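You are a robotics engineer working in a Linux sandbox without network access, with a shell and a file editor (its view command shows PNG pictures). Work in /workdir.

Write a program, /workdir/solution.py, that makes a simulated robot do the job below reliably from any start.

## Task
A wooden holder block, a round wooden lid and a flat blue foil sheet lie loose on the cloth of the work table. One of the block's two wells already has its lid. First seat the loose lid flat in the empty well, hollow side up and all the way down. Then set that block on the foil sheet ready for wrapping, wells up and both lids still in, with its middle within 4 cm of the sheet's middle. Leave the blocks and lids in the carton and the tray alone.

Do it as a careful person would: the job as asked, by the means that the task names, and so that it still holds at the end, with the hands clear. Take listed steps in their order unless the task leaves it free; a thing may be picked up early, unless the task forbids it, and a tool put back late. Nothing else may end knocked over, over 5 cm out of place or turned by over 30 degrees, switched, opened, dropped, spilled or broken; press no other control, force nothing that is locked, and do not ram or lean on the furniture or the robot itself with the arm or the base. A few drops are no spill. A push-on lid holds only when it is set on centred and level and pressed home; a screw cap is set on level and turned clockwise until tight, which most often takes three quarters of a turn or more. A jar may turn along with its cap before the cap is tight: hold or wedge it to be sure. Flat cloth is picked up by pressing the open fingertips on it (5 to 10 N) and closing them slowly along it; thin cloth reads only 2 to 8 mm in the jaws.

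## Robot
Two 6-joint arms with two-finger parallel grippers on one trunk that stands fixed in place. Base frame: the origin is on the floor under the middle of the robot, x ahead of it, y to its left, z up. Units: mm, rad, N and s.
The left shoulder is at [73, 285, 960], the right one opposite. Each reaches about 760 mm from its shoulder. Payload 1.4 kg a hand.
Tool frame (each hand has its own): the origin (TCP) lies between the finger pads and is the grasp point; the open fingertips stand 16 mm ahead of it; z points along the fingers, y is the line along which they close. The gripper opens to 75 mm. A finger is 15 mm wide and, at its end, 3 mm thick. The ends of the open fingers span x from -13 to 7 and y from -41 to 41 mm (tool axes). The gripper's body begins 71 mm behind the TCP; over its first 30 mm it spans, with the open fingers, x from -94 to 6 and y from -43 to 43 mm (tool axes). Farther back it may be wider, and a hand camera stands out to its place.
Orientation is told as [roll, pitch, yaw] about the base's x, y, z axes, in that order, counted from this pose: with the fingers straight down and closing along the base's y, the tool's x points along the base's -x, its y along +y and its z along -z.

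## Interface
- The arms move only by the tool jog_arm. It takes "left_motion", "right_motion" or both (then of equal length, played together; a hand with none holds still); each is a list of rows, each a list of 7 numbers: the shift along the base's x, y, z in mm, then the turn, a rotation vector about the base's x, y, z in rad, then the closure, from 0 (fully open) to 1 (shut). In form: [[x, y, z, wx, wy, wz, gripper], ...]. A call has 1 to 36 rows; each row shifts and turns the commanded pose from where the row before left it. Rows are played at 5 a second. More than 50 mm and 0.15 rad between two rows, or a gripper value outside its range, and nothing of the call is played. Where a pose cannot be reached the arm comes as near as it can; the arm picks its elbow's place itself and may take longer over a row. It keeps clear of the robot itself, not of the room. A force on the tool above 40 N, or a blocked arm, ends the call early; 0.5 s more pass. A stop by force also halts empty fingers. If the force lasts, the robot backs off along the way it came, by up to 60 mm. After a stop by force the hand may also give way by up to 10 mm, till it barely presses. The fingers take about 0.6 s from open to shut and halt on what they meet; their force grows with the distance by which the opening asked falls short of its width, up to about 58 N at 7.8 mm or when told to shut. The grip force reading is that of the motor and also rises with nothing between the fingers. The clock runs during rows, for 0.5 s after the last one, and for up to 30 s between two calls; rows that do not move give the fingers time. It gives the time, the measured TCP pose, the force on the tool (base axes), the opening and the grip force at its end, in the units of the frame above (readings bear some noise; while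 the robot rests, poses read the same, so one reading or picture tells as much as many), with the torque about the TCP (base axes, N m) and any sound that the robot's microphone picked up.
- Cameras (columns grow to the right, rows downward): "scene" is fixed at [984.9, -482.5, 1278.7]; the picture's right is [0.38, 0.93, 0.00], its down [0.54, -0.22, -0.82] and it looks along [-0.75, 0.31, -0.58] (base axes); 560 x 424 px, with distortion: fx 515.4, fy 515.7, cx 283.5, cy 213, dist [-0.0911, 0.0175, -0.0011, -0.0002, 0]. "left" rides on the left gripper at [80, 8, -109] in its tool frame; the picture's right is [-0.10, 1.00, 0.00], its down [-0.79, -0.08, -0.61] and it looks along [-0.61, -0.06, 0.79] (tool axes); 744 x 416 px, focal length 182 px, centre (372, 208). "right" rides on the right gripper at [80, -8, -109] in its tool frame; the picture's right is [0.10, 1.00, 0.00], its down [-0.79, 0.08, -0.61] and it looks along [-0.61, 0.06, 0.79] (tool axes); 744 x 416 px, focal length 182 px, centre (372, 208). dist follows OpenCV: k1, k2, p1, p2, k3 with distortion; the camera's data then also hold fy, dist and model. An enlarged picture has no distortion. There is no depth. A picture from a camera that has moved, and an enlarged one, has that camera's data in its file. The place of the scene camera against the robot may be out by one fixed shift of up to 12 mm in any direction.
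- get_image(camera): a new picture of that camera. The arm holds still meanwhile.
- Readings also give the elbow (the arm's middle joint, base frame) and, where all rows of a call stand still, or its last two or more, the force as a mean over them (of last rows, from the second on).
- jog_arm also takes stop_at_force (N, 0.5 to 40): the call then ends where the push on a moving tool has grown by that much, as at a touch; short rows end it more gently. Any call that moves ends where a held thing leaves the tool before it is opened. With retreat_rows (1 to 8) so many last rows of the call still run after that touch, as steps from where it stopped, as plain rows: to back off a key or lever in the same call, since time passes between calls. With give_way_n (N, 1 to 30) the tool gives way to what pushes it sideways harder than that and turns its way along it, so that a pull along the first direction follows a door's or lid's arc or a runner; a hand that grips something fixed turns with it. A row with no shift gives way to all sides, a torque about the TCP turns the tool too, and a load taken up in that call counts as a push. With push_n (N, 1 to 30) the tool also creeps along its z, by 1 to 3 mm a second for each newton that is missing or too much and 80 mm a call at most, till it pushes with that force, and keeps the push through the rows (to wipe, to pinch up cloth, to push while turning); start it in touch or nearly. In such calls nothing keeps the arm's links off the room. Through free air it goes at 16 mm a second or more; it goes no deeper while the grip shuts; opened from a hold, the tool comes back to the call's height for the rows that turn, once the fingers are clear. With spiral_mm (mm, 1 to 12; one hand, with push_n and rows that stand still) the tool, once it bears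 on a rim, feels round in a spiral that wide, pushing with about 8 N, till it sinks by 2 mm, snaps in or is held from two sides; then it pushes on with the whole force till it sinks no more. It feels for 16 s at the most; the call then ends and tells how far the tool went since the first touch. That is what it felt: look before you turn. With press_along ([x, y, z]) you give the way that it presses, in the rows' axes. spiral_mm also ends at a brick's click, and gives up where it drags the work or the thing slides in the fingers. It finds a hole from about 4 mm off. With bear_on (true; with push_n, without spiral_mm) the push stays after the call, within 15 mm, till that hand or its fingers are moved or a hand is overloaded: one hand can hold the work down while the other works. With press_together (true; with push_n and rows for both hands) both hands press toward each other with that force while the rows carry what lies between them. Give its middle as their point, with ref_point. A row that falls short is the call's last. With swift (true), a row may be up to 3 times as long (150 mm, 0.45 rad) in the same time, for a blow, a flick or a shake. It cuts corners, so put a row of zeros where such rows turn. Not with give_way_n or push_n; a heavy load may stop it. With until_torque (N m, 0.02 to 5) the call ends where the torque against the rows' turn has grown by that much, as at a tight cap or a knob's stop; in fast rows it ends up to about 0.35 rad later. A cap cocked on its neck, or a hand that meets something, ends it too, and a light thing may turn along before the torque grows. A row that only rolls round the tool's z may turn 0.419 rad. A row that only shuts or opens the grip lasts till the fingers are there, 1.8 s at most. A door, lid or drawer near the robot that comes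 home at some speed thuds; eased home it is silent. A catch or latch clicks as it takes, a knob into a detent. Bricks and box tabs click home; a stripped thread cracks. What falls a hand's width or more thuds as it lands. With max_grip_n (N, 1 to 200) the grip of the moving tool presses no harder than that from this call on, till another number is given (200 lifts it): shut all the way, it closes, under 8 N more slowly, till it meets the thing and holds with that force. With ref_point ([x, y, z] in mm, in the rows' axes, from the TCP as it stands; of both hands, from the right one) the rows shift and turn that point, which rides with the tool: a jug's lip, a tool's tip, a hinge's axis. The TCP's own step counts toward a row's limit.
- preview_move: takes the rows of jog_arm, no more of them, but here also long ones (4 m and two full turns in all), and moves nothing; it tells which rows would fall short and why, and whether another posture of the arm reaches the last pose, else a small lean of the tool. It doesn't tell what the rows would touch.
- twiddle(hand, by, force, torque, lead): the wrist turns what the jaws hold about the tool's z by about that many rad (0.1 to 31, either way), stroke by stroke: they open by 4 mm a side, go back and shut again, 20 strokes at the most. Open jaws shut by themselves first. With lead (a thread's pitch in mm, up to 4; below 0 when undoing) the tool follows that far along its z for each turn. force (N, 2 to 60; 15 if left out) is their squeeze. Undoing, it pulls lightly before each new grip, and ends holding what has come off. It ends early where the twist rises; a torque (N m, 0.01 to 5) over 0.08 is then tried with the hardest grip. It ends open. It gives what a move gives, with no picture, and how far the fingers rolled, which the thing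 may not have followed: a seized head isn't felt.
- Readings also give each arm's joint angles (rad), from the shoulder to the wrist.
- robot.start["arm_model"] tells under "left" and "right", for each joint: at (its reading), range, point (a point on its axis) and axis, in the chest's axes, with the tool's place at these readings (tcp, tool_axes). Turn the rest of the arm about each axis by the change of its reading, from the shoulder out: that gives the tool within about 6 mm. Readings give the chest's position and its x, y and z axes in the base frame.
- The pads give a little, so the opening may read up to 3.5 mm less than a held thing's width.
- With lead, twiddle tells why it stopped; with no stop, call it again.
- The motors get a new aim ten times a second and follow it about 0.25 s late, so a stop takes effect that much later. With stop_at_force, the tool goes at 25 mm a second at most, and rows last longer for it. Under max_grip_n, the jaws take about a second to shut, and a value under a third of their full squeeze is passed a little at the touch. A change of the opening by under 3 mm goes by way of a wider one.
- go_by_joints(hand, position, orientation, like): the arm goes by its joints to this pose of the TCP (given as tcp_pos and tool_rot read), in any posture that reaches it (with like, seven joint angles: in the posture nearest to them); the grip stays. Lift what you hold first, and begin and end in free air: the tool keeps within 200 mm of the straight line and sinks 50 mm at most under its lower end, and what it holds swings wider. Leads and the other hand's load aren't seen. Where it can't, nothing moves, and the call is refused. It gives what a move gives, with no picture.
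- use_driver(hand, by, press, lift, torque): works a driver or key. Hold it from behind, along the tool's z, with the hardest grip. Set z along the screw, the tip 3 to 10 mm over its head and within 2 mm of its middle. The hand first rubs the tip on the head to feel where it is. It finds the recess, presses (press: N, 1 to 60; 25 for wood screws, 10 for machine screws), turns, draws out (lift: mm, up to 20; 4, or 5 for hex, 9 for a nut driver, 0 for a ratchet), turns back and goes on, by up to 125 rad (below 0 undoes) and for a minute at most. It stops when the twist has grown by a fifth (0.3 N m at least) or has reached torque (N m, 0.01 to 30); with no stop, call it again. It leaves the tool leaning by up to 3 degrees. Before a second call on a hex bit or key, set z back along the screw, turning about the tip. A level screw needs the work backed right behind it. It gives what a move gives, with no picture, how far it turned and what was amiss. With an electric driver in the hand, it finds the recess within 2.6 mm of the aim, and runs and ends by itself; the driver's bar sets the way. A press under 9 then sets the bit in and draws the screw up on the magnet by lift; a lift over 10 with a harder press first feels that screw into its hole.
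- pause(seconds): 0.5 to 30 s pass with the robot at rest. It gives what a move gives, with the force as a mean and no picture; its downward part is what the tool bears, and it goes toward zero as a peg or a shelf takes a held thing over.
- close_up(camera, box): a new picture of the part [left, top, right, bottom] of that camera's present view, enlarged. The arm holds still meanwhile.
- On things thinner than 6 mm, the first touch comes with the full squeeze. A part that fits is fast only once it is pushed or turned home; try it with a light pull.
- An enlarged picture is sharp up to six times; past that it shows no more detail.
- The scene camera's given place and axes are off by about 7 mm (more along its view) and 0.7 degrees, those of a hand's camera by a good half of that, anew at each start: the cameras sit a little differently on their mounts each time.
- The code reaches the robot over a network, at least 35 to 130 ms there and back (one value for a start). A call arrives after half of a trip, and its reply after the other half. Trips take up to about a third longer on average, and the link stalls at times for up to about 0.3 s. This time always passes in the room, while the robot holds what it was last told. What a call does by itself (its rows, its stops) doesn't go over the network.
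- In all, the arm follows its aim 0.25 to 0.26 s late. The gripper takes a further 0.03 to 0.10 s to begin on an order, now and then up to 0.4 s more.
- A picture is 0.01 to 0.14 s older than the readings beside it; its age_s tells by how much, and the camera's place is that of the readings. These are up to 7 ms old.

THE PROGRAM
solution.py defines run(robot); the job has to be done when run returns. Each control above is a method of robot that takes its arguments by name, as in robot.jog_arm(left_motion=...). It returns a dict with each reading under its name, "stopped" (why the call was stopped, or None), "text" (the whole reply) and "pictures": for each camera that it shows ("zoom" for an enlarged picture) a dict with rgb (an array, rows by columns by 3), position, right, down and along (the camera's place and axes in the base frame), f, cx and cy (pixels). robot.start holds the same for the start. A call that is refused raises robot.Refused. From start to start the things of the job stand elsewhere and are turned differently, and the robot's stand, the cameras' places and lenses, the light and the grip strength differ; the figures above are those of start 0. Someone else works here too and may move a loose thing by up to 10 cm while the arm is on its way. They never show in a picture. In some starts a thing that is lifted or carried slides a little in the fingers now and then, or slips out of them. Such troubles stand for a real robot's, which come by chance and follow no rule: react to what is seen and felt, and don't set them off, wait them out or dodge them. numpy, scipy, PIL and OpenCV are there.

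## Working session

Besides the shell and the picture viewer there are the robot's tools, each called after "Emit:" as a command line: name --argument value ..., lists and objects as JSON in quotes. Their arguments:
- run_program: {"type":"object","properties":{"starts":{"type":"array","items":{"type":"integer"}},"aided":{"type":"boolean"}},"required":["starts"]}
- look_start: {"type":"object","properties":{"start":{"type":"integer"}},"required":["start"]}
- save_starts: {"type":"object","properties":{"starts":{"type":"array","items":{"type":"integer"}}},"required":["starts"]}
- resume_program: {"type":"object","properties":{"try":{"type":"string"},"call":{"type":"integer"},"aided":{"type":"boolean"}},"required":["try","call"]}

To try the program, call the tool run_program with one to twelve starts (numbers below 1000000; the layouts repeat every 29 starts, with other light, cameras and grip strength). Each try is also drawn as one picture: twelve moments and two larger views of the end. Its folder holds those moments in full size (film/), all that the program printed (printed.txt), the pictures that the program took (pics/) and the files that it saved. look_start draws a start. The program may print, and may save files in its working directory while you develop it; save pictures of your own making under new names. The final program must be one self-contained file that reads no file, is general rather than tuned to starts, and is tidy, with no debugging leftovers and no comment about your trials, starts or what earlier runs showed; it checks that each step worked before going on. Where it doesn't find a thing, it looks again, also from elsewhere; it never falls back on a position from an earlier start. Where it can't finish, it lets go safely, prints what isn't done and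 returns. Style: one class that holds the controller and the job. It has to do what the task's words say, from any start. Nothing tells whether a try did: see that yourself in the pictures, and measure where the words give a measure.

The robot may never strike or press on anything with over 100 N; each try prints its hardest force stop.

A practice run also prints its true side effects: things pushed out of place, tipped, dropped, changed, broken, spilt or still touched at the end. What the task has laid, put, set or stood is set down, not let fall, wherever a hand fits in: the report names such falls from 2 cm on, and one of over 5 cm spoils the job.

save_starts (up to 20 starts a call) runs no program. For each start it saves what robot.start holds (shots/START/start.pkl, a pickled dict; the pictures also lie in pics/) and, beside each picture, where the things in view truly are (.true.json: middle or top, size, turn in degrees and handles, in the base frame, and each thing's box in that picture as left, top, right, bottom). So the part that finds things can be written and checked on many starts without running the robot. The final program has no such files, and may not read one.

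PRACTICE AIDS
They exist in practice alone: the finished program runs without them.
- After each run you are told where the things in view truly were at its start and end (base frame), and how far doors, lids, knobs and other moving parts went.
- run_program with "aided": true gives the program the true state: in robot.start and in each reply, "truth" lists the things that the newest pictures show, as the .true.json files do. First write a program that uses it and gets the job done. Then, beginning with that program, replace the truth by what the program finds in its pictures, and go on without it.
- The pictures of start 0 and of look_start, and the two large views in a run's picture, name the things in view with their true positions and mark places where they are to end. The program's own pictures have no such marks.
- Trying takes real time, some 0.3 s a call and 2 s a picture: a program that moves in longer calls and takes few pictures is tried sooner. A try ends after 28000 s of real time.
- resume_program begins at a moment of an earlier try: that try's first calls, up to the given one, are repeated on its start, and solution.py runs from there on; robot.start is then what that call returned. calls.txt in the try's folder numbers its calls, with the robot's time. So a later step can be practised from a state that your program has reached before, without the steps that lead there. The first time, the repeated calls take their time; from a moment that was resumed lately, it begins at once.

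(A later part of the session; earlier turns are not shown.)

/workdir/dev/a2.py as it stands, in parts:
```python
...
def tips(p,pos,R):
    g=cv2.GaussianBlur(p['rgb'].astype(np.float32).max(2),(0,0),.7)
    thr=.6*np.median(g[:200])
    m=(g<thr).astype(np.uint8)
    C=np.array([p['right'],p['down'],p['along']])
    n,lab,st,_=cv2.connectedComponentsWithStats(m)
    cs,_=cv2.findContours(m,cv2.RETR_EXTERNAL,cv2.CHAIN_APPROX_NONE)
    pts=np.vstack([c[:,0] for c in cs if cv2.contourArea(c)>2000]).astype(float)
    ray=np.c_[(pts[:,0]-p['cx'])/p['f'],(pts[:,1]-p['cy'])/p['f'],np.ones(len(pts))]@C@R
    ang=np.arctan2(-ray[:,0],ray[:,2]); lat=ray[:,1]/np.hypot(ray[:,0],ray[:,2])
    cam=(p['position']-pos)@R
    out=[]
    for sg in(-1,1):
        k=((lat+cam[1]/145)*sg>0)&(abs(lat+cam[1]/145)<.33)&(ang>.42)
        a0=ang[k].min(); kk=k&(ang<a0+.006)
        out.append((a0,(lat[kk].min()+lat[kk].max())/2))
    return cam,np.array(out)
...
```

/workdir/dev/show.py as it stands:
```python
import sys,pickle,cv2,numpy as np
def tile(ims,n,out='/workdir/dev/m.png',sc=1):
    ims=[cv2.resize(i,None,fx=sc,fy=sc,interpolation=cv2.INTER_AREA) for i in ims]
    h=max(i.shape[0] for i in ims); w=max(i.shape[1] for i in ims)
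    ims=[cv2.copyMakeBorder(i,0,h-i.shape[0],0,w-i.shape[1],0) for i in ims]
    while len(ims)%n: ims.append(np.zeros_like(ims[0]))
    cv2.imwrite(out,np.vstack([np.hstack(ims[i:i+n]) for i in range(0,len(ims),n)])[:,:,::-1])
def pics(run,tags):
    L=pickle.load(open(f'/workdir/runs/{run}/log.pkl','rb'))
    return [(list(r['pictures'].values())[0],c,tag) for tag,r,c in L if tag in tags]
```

```bash
cd /workdir; cat > dev/vis.py <<'E'
import numpy as np, cv2
from scipy.spatial.transform import Rotation as Rot
from types import SimpleNamespace as NS
UP=np.array([0,0,1.])
G=dict(L=46.,W=22.5,H=33.,rc=3.,wx=21.5,wr=19.5,ch=0.7, lr=19.,lh=11.,hr=11.7,lt=18.5,lb=17.,lz=2.5,lz2=9.5)
def ring(r,z,x=0,n=48):
    a=np.linspace(0,2*np.pi,n,endpoint=False)
    return np.c_[x+r*np.cos(a),r*np.sin(a),np.full(n,z)]
def rrect(l,w,r,z):
    out=[]
    for k,(sx,sy) in enumerate([(1,1),(-1,1),(-1,-1),(1,-1)]):
        a=k*np.pi/2+np.linspace(0,np.pi/2,4)
        out.append(np.c_[sx*(l-r)+r*np.cos(a),sy*(w-r)+r*np.sin(a),np.full(4,z)])
    return np.vstack(out)
def shapes(g=G):
    g=NS(**g)
    blk=NS(name='block',h=g.H,body=np.vstack([rrect(g.L,g.W,g.rc,g.H-.3),rrect(g.L,g.W,g.rc,g.ch)]),
       rims=[(ring(g.wr,g.H,g.wx),-1),(ring(g.wr,g.H,-g.wx),-1)])
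    lid=NS(name='lid',h=g.lh,body=np.vstack([ring(g.lt,g.lh),ring(g.lr,g.lz2),ring(g.lr,g.lz),ring(g.lb,0)]),rims=[(ring(g.hr,g.lh),-1),(ring(g.lt,g.lh),1)])
    return blk,lid
def prepare(pic):
    v=NS(pos=np.array(pic['position'],float),f=np.array([pic['f'],pic.get('fy',pic['f'])]),c=np.array([pic['cx'],pic['cy']]))
    u,_,w=np.linalg.svd(np.array([pic['right'],pic['down'],pic['along']])); v.axes=u@w
    rgb=pic['rgb']
    if 'dist' in pic:
        rgb=cv2.undistort(rgb,np.array([[v.f[0],0,v.c[0]],[0,v.f[1],v.c[1]],[0,0,1]]),np.array(pic['dist'],float))
    v.raw=rgb
    rgb=cv2.GaussianBlur(rgb.astype(np.float32),(0,0),.8)
    s=rgb[::4,::4].reshape(-1,3)
    s=s[np.ptp(s,axis=1)<.2*s.max(1)]
    s=s[s[:,1]>.6*np.percentile(s[:,1],90)]
    rgb=rgb/np.median(s,0)
    v.rgb=rgb
    v.light=rgb.mean(2); v.tint=rgb[...,0]-rgb[...,2]
    v.warm=v.tint/(rgb[...,0]+rgb[...,2]+.1)
    v.wood=(v.warm>.085)&(rgb[...,1]>rgb[...,2])&(v.light>.2)
    v.dark=(v.light<.48)&(v.warm<.08)
    return v
def project(v,P):
    d=(P-v.pos)@v.axes.T
    return v.c+v.f*d[...,:2]/d[...,2:]
def ground(v,uv,z):
    uv=np.asarray(uv,float)
    r=np.concatenate([(uv-v.c)/v.f,np.ones(uv.shape[:-1]+(1,))],-1)@v.axes
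    return v.pos+r*((z-v.pos[2])/r[...,2:])
def sample(img,uv):
    uv=uv.astype(np.float32)
    return cv2.remap(img,uv[...,0],uv[...,1],cv2.INTER_LINEAR,borderMode=cv2.BORDER_REPLICATE)
def edges(v,shape,R,t,n=90):
    uv=project(v,shape.body@R.T+t)
    idx=cv2.convexHull(uv.astype(np.float32),returnPoints=False)[:,0]
    hull=uv[idx].astype(np.float32)
    P,N,K=[],[],[]
    scale=v.f[0]/((t-v.pos)@v.axes[2])
    for k,(loop,sg) in enumerate([(shape.body[idx],1)]+shape.rims):
        loop=np.vstack([loop,loop[:1]])
        q=project(v,loop@R.T+t); d=np.diff(q,axis=0); l=np.linalg.norm(d,axis=1)+1e-9
        cum=np.r_[0,np.cumsum(l)]; m=n if k==0 else n//2
        at=(np.arange(m)+.5)*cum[-1]/m; i=np.searchsorted(cum,at)-1
        p=loop[i]+(loop[i+1]-loop[i])*((at-cum[i])/l[i])[:,None]
        nn=np.c_[d[i,1],-d[i,0]]/l[i,None]
        nn*=sg*np.sign(np.sum(nn*(q[i]-q.mean(0))))
        if k:
            keep=np.array([cv2.pointPolygonTest(hull,(float(a),float(b)),True)>1.2*scale for a,b in project(v,p@R.T+t)])
            p,nn=p[keep],nn[keep]
        P.append(p);N.append(nn);K.append(np.full(len(p),k))
    return np.vstack(P),np.vstack(N),np.concatenate(K),scale
def match(v,shape,R,t,reach):
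    P,N,K,scale=edges(v,shape,R,t)
    uv=project(v,P@R.T+t)
    r=max(3,int(reach*scale)); s=np.arange(-r-2,r+3.)
    line=uv[:,None]+s[None,:,None]*N[:,None]
    prof=np.where((K==0)[:,None],sample(v.tint,line),sample(v.light,line))
    dark=sample(cv2.dilate(v.dark.astype(np.float32),np.ones((5,5))),line)>.5
    g=(prof[:,:-2]-prof[:,2:])/2
    g0=g.copy()
    g[dark[:,1:-1]&(K>0)[:,None]]=0
    peak=(g[:,1:-1]>=g[:,:-2])&(g[:,1:-1]>g[:,2:])
    sc=np.where(peak,g[:,1:-1],0)*np.exp(-.5*(s[2:-2]/r)**2)
    j=sc.argmax(1); i=np.arange(len(j))
    a,b,c=g0[i,j],g0[i,j+1],g0[i,j+2]
    off=s[2:-2][j]+np.clip(.5*(a-c)/(a-2*b+c-1e-9),-.5,.5)
    h,w=v.light.shape
    inside=(uv>3).all(1)&(uv<[w-4,h-4]).all(1)
    ok=(sc[i,j]>.006)&inside
    return NS(P=P,N=N,K=K,q=uv+off[:,None]*N,ok=ok,scale=scale,w=np.clip(b/.02,0,1)*ok,inside=inside)
def refine(v,shape,R,t,sr=.1,reaches=(5,3,2,1.2,.8)):
    Rp=R
    for reach in reaches:
        m=match(v,shape,R,t,reach)
        for it in range(5):
            X=m.P@R.T; d=(X+t-v.pos)@v.axes.T
            e=np.sum((m.q-project(v,X+t))*m.N,1)/m.scale
            n=m.N*v.f/d[:,2:]/m.scale
            n=np.c_[n,-np.sum(n*d[:,:2],1)/d[:,2]]@v.axes
            J=np.c_[n,np.cross(X,n)]
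            w=m.w/(1+(e/(reach*(.5 if it<2 else .25)))**2)**2/.3**2
            pr=np.r_[[1/50.**2]*3,[1/sr**2]*3]
            x=np.linalg.solve(J.T@(J*w[:,None])+np.diag(pr),J.T@(w*e)+pr*np.r_[0,0,0,Rot.from_matrix(Rp@R.T).as_rotvec()])
            t=t+x[:3]; R=Rot.from_rotvec(x[3:]).as_matrix()@R
    good=m.ok&(abs(e)<max(.4,1/m.scale))
    return NS(R=R,t=t,score=good.mean(),m=m,e=e,good=good)
def coarse(v,shape,t,yaws,radius=60):
    scale=v.f[0]/((t-v.pos)@v.axes[2]); k=min(1,.6/scale)
    mask=cv2.resize(v.wood.astype(np.float32),None,fx=k,fy=k,interpolation=cv2.INTER_AREA)
    best=None
    c0=project(v,t)
    yy,xx=np.indices(mask.shape); far=np.hypot(xx-c0[0]*k,yy-c0[1]*k)>radius*scale*k
    for yaw in yaws:
        R=Rot.from_rotvec(UP*yaw).as_matrix()
        uv=(project(v,shape.body@R.T+t)-c0)*k
        b=max(2,int(5*scale*k)); r=int(abs(uv).max())+b+2
        T=np.zeros((2*r+1,2*r+1),np.float32)
        cv2.fillConvexPoly(T,cv2.convexHull(np.round(uv+r).astype(np.int32)),1)
        O=cv2.dilate(T,np.ones((2*b+1,2*b+1)))-T
        S=cv2.filter2D(mask,-1,T/T.sum()-O/O.sum(),borderType=cv2.BORDER_CONSTANT); S[far]=-1
        _,s,_,at=cv2.minMaxLoc(S)
        if best is None or s>best[0]: best=(s,R,ground(v,(np.array(at)+.5)/k-.5,t[2]))
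    return best
def draw(v,fits):
    im=v.raw.copy()
    for f in fits:
        uv=project(v,f.m.P@f.R.T+f.t)
        for p,g in zip(uv,f.good): cv2.circle(im,tuple(int(x*16) for x in p),20,(0,255,0) if g else (255,0,0),-1,cv2.LINE_AA,4)
    return im
E
cat > dev/a3.py <<'E'
import sys; sys.path.insert(0,'/workdir/dev')
from show import *
from vis import *
import time
np.set_printoptions(precision=1,suppress=True,linewidth=200)
R0=np.diag([-1.,1,-1])
blk,lid=shapes()
ims=[];F=[]
for s in [0,1,2,3,5,6,7,12,16,20,25,31]:
    L=pickle.load(open(f'/workdir/runs/005_start{s}/log.pkl','rb'))
    line=''
    for tag,r,c in L:
        if tag not in('sblk','slid','hlid','hblk'): continue
        T=r['truth']; sh=blk if 'blk' in tag else lid
        t=[np.array(t['centre']) for t in T if t['name']==('round wooden lid' if sh is lid else 'wooden holder block') and t['centre'][2]<(730 if sh is lid else 738) and t['centre'][0]<700][0]*1.
        t[2]=720
        v=prepare(r['pictures']['zoom'])
        sc,R,t1=coarse(v,sh,t,np.arange(0,np.pi,.13) if sh is blk else [0])
        if sc<.4: continue
        f=refine(v,sh,R,t1)
        rv=np.degrees(Rot.from_matrix(f.R@Rot.from_rotvec(-UP*np.pi/2*(sh is blk)).as_matrix()).as_rotvec())
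        if s in(0,1,5,25): print(s,tag,'%.2f %.2f'%(sc,f.score),f.t-t,rv,'rms %.2f'%f.e[f.good].std())
        F.append((tag,v,f))
        if s in(2,25) and tag!='slid': ims.append(draw(v,[f]))
pickle.dump(F,open('/tmp/F.pkl','wb'))
tile(ims[:4]+ims[5:7],2)
E
python3 dev/a3.py
```

```text
0 sblk 0.95 0.94 [ 2.5  2.2 -5.5] [0.4 0.7 0.1] rms 0.16
0 slid 0.91 0.86 [ 2.2  3.5 -5.7] [ 0.4 -0.1 -0.6] rms 0.14
0 hblk 0.89 0.82 [9.5 2.4 2.1] [-0.5 -5.2  2.6] rms 0.14
0 hblk 0.89 0.78 [8.7 2.4 2.1] [-0.3 -5.4  2.7] rms 0.16
0 hblk 0.90 0.90 [12.1  7.1  3.3] [ 0.3 -3.9  3.2] rms 0.16
1 sblk 0.95 0.86 [  9. -17. -19.] [ 0.4 -0.3  1.7] rms 0.16
1 slid 0.89 0.80 [  3.  -18.3 -19.9] [ 0.7 -0.3  0.2] rms 0.14
1 hlid 0.90 0.83 [-0.2  6.4  4.8] [ 1.9 -0.6 -1.2] rms 0.13
1 hblk 0.95 0.81 [2.5 4.3 5.4] [ 1.9 -2.5  0.6] rms 0.17
1 hblk 0.94 0.76 [2.4 3.7 4.9] [ 1.9 -2.3  0.7] rms 0.16
1 hblk 0.93 0.86 [0.5 5.5 4.6] [ 2.7 -0.7  0.4] rms 0.15
5 sblk 0.95 0.84 [-9.1 -1.7 10.7] [-0.8  0.6  0.5] rms 0.15
5 slid 0.90 0.78 [-9.8  0.5  9.4] [-0.4  0.5 -1.2] rms 0.14
5 hlid 0.90 0.78 [-7.3 -8.7  4.7] [-1.3  1.3  0.9] rms 0.14
5 hblk 0.62 0.81 [-11.8  -3.9   4. ] [-0.4  1.1  1.4] rms 0.15
5 hblk 0.63 0.78 [-10.9  -2.7   4.1] [-0.3  1.   1.5] rms 0.16
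5 hblk 0.62 0.89 [ 0.7 -9.9  6.8] [-0.6  1.7  1.8] rms 0.13
25 sblk 0.95 0.86 [ 3.4 -4.4  0.1] [ 0.3 -2.   0.8] rms 0.16
25 slid 0.92 0.73 [ 2.  -1.9 -0.9] [ 0.2 -0.8 -0.2] rms 0.10
25 hlid 0.90 0.86 [-0.1 10.2 10.7] [ 1.5 -2.8 -0. ] rms 0.14
25 hblk 0.94 0.75 [ 3.2  4.5 10.2] [ 1.2 -4.  -0.9] rms 0.14
25 hblk 0.94 0.73 [1.5 5.4 8.5] [ 1.  -3.8 -0.9] rms 0.14
25 hblk 0.94 0.88 [1.7 3.7 6.1] [ 1.2 -2.7 -0.7] rms 0.14
```

View /workdir/dev/m.png

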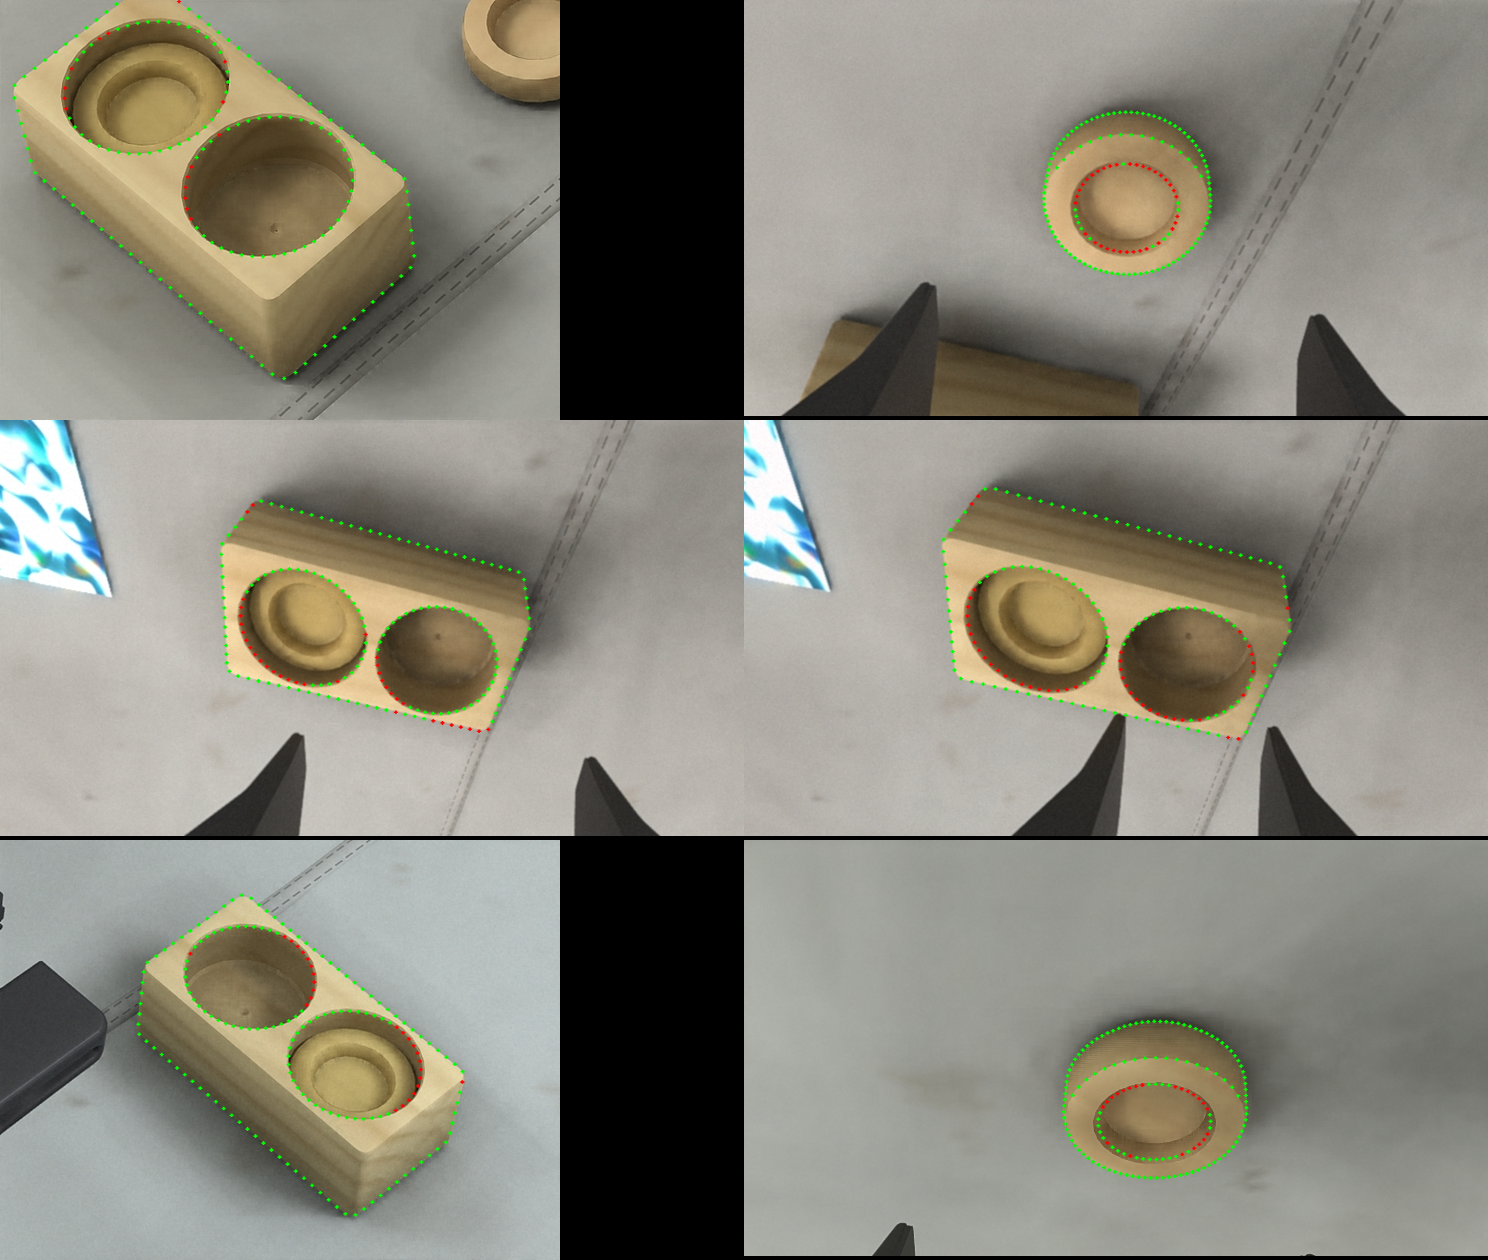

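```bash
cd /workdir; cat > dev/a4.py <<'E'
import sys; sys.path.insert(0,'/workdir/dev')
from show import *
from vis import *
from scipy.optimize import least_squares
from scipy.sparse import lil_matrix
np.set_printoptions(precision=2,suppress=True,linewidth=200)
F=pickle.load(open('/tmp/F.pkl','rb'))
def mk(kind,g):
    g=NS(**g)
    if kind=='blk':
        return NS(body=np.vstack([rrect(46,g.W,g.rc,g.H),rrect(46,g.W,g.rc,0.3)]),rims=[(ring(g.wr,g.Hr,g.wx1)+[0,g.wy1,0],-1),(ring(g.wr2,g.Hr,-g.wx2)+[0,g.wy2,0],-1),(rrect(46-g.i,g.W-g.i,g.rc,g.Hr),1)])
    return NS(body=np.vstack([ring(g.lt,g.lh),ring(19,g.lz2),ring(19,g.lz),ring(g.lm,1),ring(g.lb,0)]),rims=[(ring(g.hr,g.hh),-1),(ring(g.lt2,g.lh),1)])
def dist(poly,q):
    a=poly; d=np.roll(poly,-1,0)-a
    s=np.clip(((q[:,None]-a)*d).sum(2)/((d*d).sum(1)+1e-9),0,1)
    r=q[:,None]-a-s[...,None]*d; D=np.linalg.norm(r,axis=2); j=D.argmin(1); i=np.arange(len(q))
    return D[i,j]*np.sign((r[i,j]*(q-poly.mean(0))).sum(1))
for kind,g in [('blk',dict(W=22.5,rc=3,H=32.7,Hr=33,wr=19.8,wr2=19.8,wx1=21.5,wx2=21.5,wy1=0,wy2=0,i=.2)),('lid',dict(lt=18.5,lt2=18.5,lh=11,hh=11,lz2=9.5,lz=2.5,lm=18.3,lb=17,hr=12.5))]:
    S=[(v,f) for tag,v,f in F if kind in tag and f.score>.6]
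    keys=list(g); g0=np.array([g[k] for k in keys],float); x=g0.copy()
    for it in range(6):
        sh=mk(kind,dict(zip(keys,x)))
        S=[(v,refine(v,sh,f.R,f.t,reaches=(1.2,.8))) for v,f in S]
        A=np.eye(len(x))*2;bb=2*(g0-x)
        for v,f in S:
            def res(y):
                s=mk(kind,dict(zip(keys,x+y[6:]))); R=Rot.from_rotvec(y[3:6]/30).as_matrix()@f.R; t=f.t+y[:3]
                uv=project(v,s.body@R.T+t); polys=[uv[cv2.convexHull(uv.astype(np.float32),returnPoints=False)[:,0]]]+[project(v,r@R.T+t) for r,_ in s.rims]
                return np.concatenate([dist(p,f.m.q[(f.m.K==k)&f.good]) for k,p in enumerate(polys)])/f.m.scale
            n=6+len(x); r0=res(np.zeros(n)); J=np.array([(res(np.eye(n)[i]*.01)-r0)/.01 for i in range(n)]).T
            Q=J[:,:6]; Pj=np.eye(len(r0))-Q@np.linalg.solve(Q.T@Q+1e-3*np.eye(6),Q.T); Js=Pj@J[:,6:]
            A+=Js.T@Js; bb-=Js.T@r0
        x=x+np.linalg.solve(A,bb)
    print(kind,len(S),{k:round(float(a),2) for k,a in zip(keys,x)},np.mean([f.score for v,f in S]),np.mean([f.e[f.good].std() for v,f in S]))
    print([np.mean(np.concatenate([f.good[f.m.K==k] for v,f in S])) for k in range(len(sh.rims)+1)])
E
python3 dev/a4.py
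```

```text
blk 48 {'W': 22.5, 'rc': 3.05, 'H': 31.36, 'Hr': 32.21, 'wr': 19.78, 'wr2': 19.78, 'wx1': 21.28, 'wx2': 21.78, 'wy1': -0.12, 'wy2': -0.08, 'i': 0.34} 0.9732921939871462 0.11819874844148183
[np.float64(0.9930555555555556), np.float64(0.9677720691265763), np.float64(0.980410447761194), np.float64(0.8616751269035533)]
lid 23 {'lt': 18.43, 'lt2': 18.47, 'lh': 10.64, 'hh': 11.07, 'lz2': 9.28, 'lz': 2.96, 'lm': 18.1, 'lb': 16.96, 'hr': 12.64} 0.9708408683179524 0.05420387925429929
[np.float64(1.0), np.float64(0.9024154589371981), np.float64(0.9953051643192489)]
```

```bash
cd /workdir; python3 - <<'E'
s=open('dev/vis.py').read()
a=s.index('def shapes'); b=s.index('def prepare')
s=s[:a]+'''def shapes():
    blk=NS(name='block',h=32.6,body=np.vstack([rrect(46,22.5,3,31.8),rrect(46,22.5,3,.7)]),
       rims=[(ring(19.8,32.6,21.3),-1),(ring(19.8,32.6,-21.8),-1),(rrect(45.7,22.2,3,32.6),1)])
    lid=NS(name='lid',h=11,body=np.vstack([ring(18.45,10.65),ring(19,9.3),ring(19,3),ring(18.1,1),ring(17,0)]),rims=[(ring(12.65,11.05),-1),(ring(18.45,10.65),1)])
    return blk,lid
'''+s[b:]
open('dev/vis.py','w').write(s)
E
cat > dev/a5.py <<'E'
import sys; sys.path.insert(0,'/workdir/dev')
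from show import *
from vis import *
import time
np.set_printoptions(precision=2,suppress=True,linewidth=200)
blk,lid=shapes()
L=pickle.load(open(f'/workdir/runs/004_start0/log.pkl','rb'))
t0=np.array([565,-250,720.])
for tag,r,c in L:
    if tag!='hblk': continue
    T=time.time()
    v=prepare(r['pictures']['zoom'])
    sc,R,t1=coarse(v,blk,t0,[np.pi/2])
    f=refine(v,blk,R,t1)
    E=f.R@Rot.from_rotvec(-UP*np.pi/2).as_matrix()
    p=np.array(c['right_tcp_pos'])
    true=t0+E.T@(p-f.t)
    print(p,true-p,np.degrees(Rot.from_matrix(E.T).as_rotvec()),'%.2f %.2f'%(f.score,time.time()-T))
E
python3 dev/a5.py | awk 'NR<=28'
```

```text
[ 584.9 -230.9  796. ] [-1.19 -5.13 -3.73] [ 1.55  4.77 -2.19] 0.99 0.05
[ 584.6 -230.2  795. ] [-0.96 -5.29 -3.61] [ 1.45  4.77 -2.3 ] 0.98 0.04
[ 586.7 -230.1  793.9] [-1.15 -5.08 -3.95] [ 1.46  4.76 -2.31] 0.98 0.04
[ 589.8 -230.6  795.4] [-1.2  -4.41 -3.87] [ 1.52  4.77 -2.23] 0.99 0.05
[ 587.7 -229.7  793.4] [-1.74 -5.37 -4.09] [ 1.55  4.71 -2.24] 0.98 0.05
[ 581.  -230.   783.5] [-1.4  -5.33 -4.52] [ 1.46  4.85 -2.29] 0.97 0.06
[ 579.2 -230.4  783. ] [-1.76 -5.29 -4.53] [ 1.47  4.92 -2.23] 0.97 0.05
[ 577.  -230.8  782.7] [-1.69 -5.23 -4.39] [ 1.5   4.99 -2.27] 0.95 0.06
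[ 575.2 -230.5  782.3] [-1.4  -5.2  -4.37] [ 1.42  4.91 -2.33] 0.94 0.03
[ 572.2 -231.   782.7] [-1.62 -5.41 -4.55] [ 1.63  4.94 -2.15] 0.92 0.03
[ 570.4 -231.1  781.4] [-1.39 -4.99 -4.38] [ 1.5   4.96 -2.26] 0.92 0.03
[ 573.8 -230.8  785.2] [-1.   -5.02 -3.95] [ 1.54  4.9  -2.18] 0.96 0.03
[ 577.  -229.9  789.5] [-0.89 -5.52 -3.53] [ 1.49  4.87 -2.26] 0.97 0.05
[ 582.  -229.4  795.1] [-0.87 -5.52 -3.9 ] [ 1.5   4.8  -2.32] 0.98 0.05
[ 582.1 -229.1  794.8] [-1.2  -5.81 -3.5 ] [ 1.49  4.76 -2.27] 0.98 0.03
[ 583.  -227.3  795.1] [-1.1  -5.79 -3.97] [ 1.56  4.82 -2.23] 0.98 0.03
[ 582.3 -225.4  794.7] [-1.1  -5.86 -3.79] [ 1.42  4.84 -2.27] 0.98 0.03
[ 582.  -222.7  794.8] [-1.15 -5.68 -3.98] [ 1.38  4.84 -2.27] 0.97 0.03
[ 582.  -223.2  794.5] [-0.99 -5.14 -3.69] [ 1.36  4.83 -2.34] 0.98 0.03
[ 582.4 -224.8  794.7] [-1.24 -3.36 -3.85] [ 1.42  4.89 -2.03] 0.98 0.03
[ 581.3 -225.3  793.4] [-1.59 -3.18 -3.98] [ 1.39  4.87 -2.09] 0.99 0.03
[ 581.2 -226.1  793.1] [-1.5  -2.85 -3.91] [ 1.43  4.85 -2.02] 0.98 0.03
[ 581.3 -228.2  792.3] [-1.63 -2.49 -3.76] [ 1.38  4.86 -2.05] 0.98 0.03
[ 581.  -230.6  792. ] [-1.66 -2.63 -3.9 ] [ 1.45  4.85 -2.  ] 0.97 0.03
[ 579.4 -232.1  790.1] [-1.65 -2.42 -3.84] [ 1.46  4.86 -2.01] 0.97 0.03
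[ 579.2 -231.7  790.2] [-1.57 -2.84 -3.94] [ 1.47  4.86 -2.03] 0.97 0.03
[ 579.  -230.6  789.9] [-1.12 -3.79 -3.8 ] [ 1.5   4.81 -2.1 ] 0.97 0.03
[ 579.1 -229.7  790.1] [-1.24 -4.77 -4.03] [ 1.44  4.81 -2.23] 0.97 0.03
```

```bash
cd /workdir; cat > dev/kin.py <<'E'
import numpy as np
from scipy.spatial.transform import Rotation as Rot
R0=np.diag([-1.,1,-1]); JO=[0,1,3,4,5,6]
def fk(m,q):
    R=np.eye(3); t=np.zeros(3); P=[];A=[]
    for j,x in zip(JO,q):
        p=R@m['point'][j]+t; a=R@m['axis'][j]; P.append(p);A.append(a)
        D=Rot.from_rotvec(a*(x-m['at'][j])).as_matrix()
        R=D@R; t=D@(t-p)+p
    tcp=R@m['tcp']+t
    J=np.vstack([np.cross(A,tcp-np.array(P)).T,np.array(A).T])
    return tcp+[0,0,960],R@np.array(m['tool_axes']).T,J
def pose(r,h='right'): return np.array(r[h+'_tcp_pos']),Rot.from_euler('xyz',r[h+'_tool_rot']).as_matrix()@R0
def diff(a,b): return np.r_[a[0]-b[0],Rot.from_matrix(a[1]@b[1].T).as_rotvec()]
E
cat > dev/a6.py <<'E'
import sys,pickle; sys.path.insert(0,'/workdir/dev')
from kin import *
np.set_printoptions(precision=1,suppress=True,linewidth=200)
def show(run,a,b):
    L=pickle.load(open(f'runs/{run}/log.pkl','rb')); m=L[0][1]['arm_model']['right']; prev=None
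    for tag,r,c in [l for l in L if l[0] in('go','step')][a:b]:
        q=np.array(r['right_joint angles'])[JO]; p,R,J=fk(m,q); P=pose(r)
        if prev is not None: print('moved',1e3*np.linalg.solve(J,diff(P,prev)),'lag',1e3*np.linalg.solve(J,diff(c,P)),'fk',p-P[0])
        prev=P
show('004_start1',1,32)
for s in (0,2,5,12,25):
    L=pickle.load(open(f'runs/005_start{s}/log.pkl','rb')); m=L[0][1]['arm_model']['right']
    X=[]
    for tag,r,c in [l for l in L if l[0] in('go','step')][1:]:
        q=np.array(r['right_joint angles'])[JO]; p,R,J=fk(m,q); X.append(1e3*np.linalg.solve(J,diff(c,pose(r))))
    print(s,np.min(X,0),np.max(X,0))
E
python3 dev/a6.py
```

```text
moved [  0.6  63.8   2.8 -75.6   0.1   0.6] lag [ 3.5  7.5  8.4 -6.9  3.8  5.4] fk [-0.6  0.1 -0.8]
moved [ 0.5  4.4 -0.1  0.7  0.2  0.5] lag [ 2.7  6.9  1.4 -4.4  3.5  4.6] fk [-0.2 -0.  -0.2]
moved [ 0.7  4.1 -7.8  1.7 -0.4 -1.2] lag [ 1.6  6.6  2.1 -2.8  3.8  5.5] fk [ 0.   0.1 -0.3]
moved [-0.5  2.5 -4.5  1.  -0.2 -0.5] lag [ 1.8  7.9 -0.5 -0.5  3.9  5.7] fk [-0.3  0.3 -0.2]
moved [ 0.   1.1 -6.3  5.2  0.6  1.9] lag [ 1.4 10.6 -1.1 -2.5  3.2  3.4] fk [ 0.7 -0.1  0.5]
moved [ -0.4   5.2 -10.1   4.9  -0.1  -0.4] lag [ 1.6  9.2  1.8 -4.1  3.2  3.6] fk [-0.6 -0.  -0.2]
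moved [ 1.   2.7 -5.9  3.2 -0.3 -1. ] lag [ 0.2 10.3  0.6 -3.9  3.4  4.2] fk [-0.1  0.  -0.2]
moved [-1.6  4.9 -6.3  3.4  0.1  0.4] lag [ 1.5  9.4 -0.4 -4.   3.2  3.5] fk [-0.2 -0.7 -0.4]
moved [-0.   0.2 -0.8  0.6 -0.  -0. ] lag [ 1.3 13.  -6.7 -1.3  3.1  3.3] fk [-0.  -0.6  0.4]
moved [ 0. -0. -0.  0. -0. -0.] lag [ 1.6  9.1  0.4 -4.6  3.2  3.6] fk [-0.  -0.6 -0.2]
moved [ 0.2 -0.1 -0.2  0.3  0.1  0.2] lag [ 1.7  5.3  7.9 -8.3  3.2  3.7] fk [0.2 0.3 0.6]
moved [-0.1 -0.1  2.9  0.3 -0.  -0.1] lag [  2.1   1.6  12.1 -11.8   3.3   4.1] fk [0.2 0.3 0.5]
moved [-0.5  0.3  7.2 -3.4 -0.1 -0.5] lag [  2.9  -2.3  11.9 -11.6   3.5   4.9] fk [-0.3  0.5  0.2]
moved [ 1.  -0.7  6.9 -3.3  1.3  1. ] lag [  2.2  -5.4  12.  -11.6   2.2   4.2] fk [-0.4  0.2 -0.2]
moved [ 0.   0.9  3.8 -2.6  0.   0. ] lag [  2.5 -10.1  15.2 -12.2   2.3   4.5] fk [0.3 0.3 0.5]
moved [-0.1 -1.2  8.1 -4.9 -1.  -0.1] lag [  2.9 -12.6  14.2 -10.6   3.4   4.9] fk [0.1 0.1 0.4]
moved [ 0.1 -0.4  9.3 -3.9  0.1  0.1] lag [  3.1 -16.   11.8  -9.9   3.4   5.2] fk [0.1 0.1 0. ]
moved [ 0.  -1.8 11.  -6.1  0.  -0. ] lag [  3.5 -17.9   7.8  -6.9   3.4   5.5] fk [-0.3  0.1 -0.4]
moved [ 1.2 -1.8  4.  -0.2 -0.2 -0.8] lag [  2.6 -19.9  10.7  -9.9   3.7   6.6] fk [ 0.  0. -0.]
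moved [-0.1 -2.7  1.2  1.5  0.5  1.8] lag [  3.  -20.8  16.3 -14.6   3.3   5.1] fk [-0.   0.1  0.1]
moved [ 0.3 -1.2  3.9 -0.6 -0.4 -1.6] lag [  3.  -23.2  19.3 -17.1   3.8   7. ] fk [-0.3 -0.1 -0. ]
moved [ 0.3 -6.5 11.6 -5.1  0.1  0.3] lag [  3.  -20.4  14.3 -15.    3.8   7. ] fk [ 0.2 -0.2  0.1]
moved [ 0.7 -4.1  4.3 -2.2  0.2  0.7] lag [  2.6 -20.   16.8 -15.9   3.7   6.6] fk [ 0.1 -0.5 -0.3]
moved [-1.6  1.6 -1.5  1.8  0.1  0.3] lag [  4.  -17.9  11.5 -14.6   3.5   6. ] fk [ 0.3 -0.2  0.1]
moved [ 1.6 -1.8  1.3 -1.6 -0.1 -0.3] lag [  2.  -12.5   3.3  -9.8   3.6   6. ] fk [ 0.   0.4 -0.4]
moved [-0.8  2.  -2.7  2.6 -0.2 -0.8] lag [  2.5 -10.8  -0.9  -9.3   3.7   6.5] fk [ 0.2 -0.2 -0.1]
moved [ 0.3 -0.8 -2.  -1.2  0.   0.3] lag [ 1.9 -6.3 -5.8 -5.   3.6  5.9] fk [-0.  -0.3  0. ]
moved [  0.4   0.7 -10.5   2.8   0.    0.4] lag [ 1.2 -3.1 -2.3 -4.7  3.5  5.3] fk [ 0.4 -0.4  0.2]
moved [-0.6 -0.9 -8.3  2.2 -0.3 -0.6] lag [ 1.5  1.7 -1.  -3.7  3.7  5.5] fk [ 0.  -0.2 -0.1]
moved [ 0. -0. -0.  0. -0. -0.] lag [ 3.6  2.2 -2.  -3.3  4.3  7.5] fk [ 0.  -0.2 -0.1]
0 [ -1.1 -27.6  -4.4  -7.3  -2.2  -4.2] [11.4 15.4 14.  13.   2.9  6.1]
2 [ -6.5 -17.1 -24.9 -18.1   2.3  -7.8] [ 1.1 21.4 15.7 13.4  5.5  2.5]
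5 [  0.7 -18.1 -22.4 -12.6  -2.   -7.1] [ 6.4 16.4 15.4 10.5  9.7  6.1]
12 [ -2.9 -10.4 -16.4  -9.   -3.3  -7.2] [ 3.6 17.5 12.6 12.   6.9  5.4]
25 [ -1.6 -28.4  -7.9 -26.6  -2.1  -6.4] [ 7.6 17.9 47.6  5.  12.5  5.7]
```

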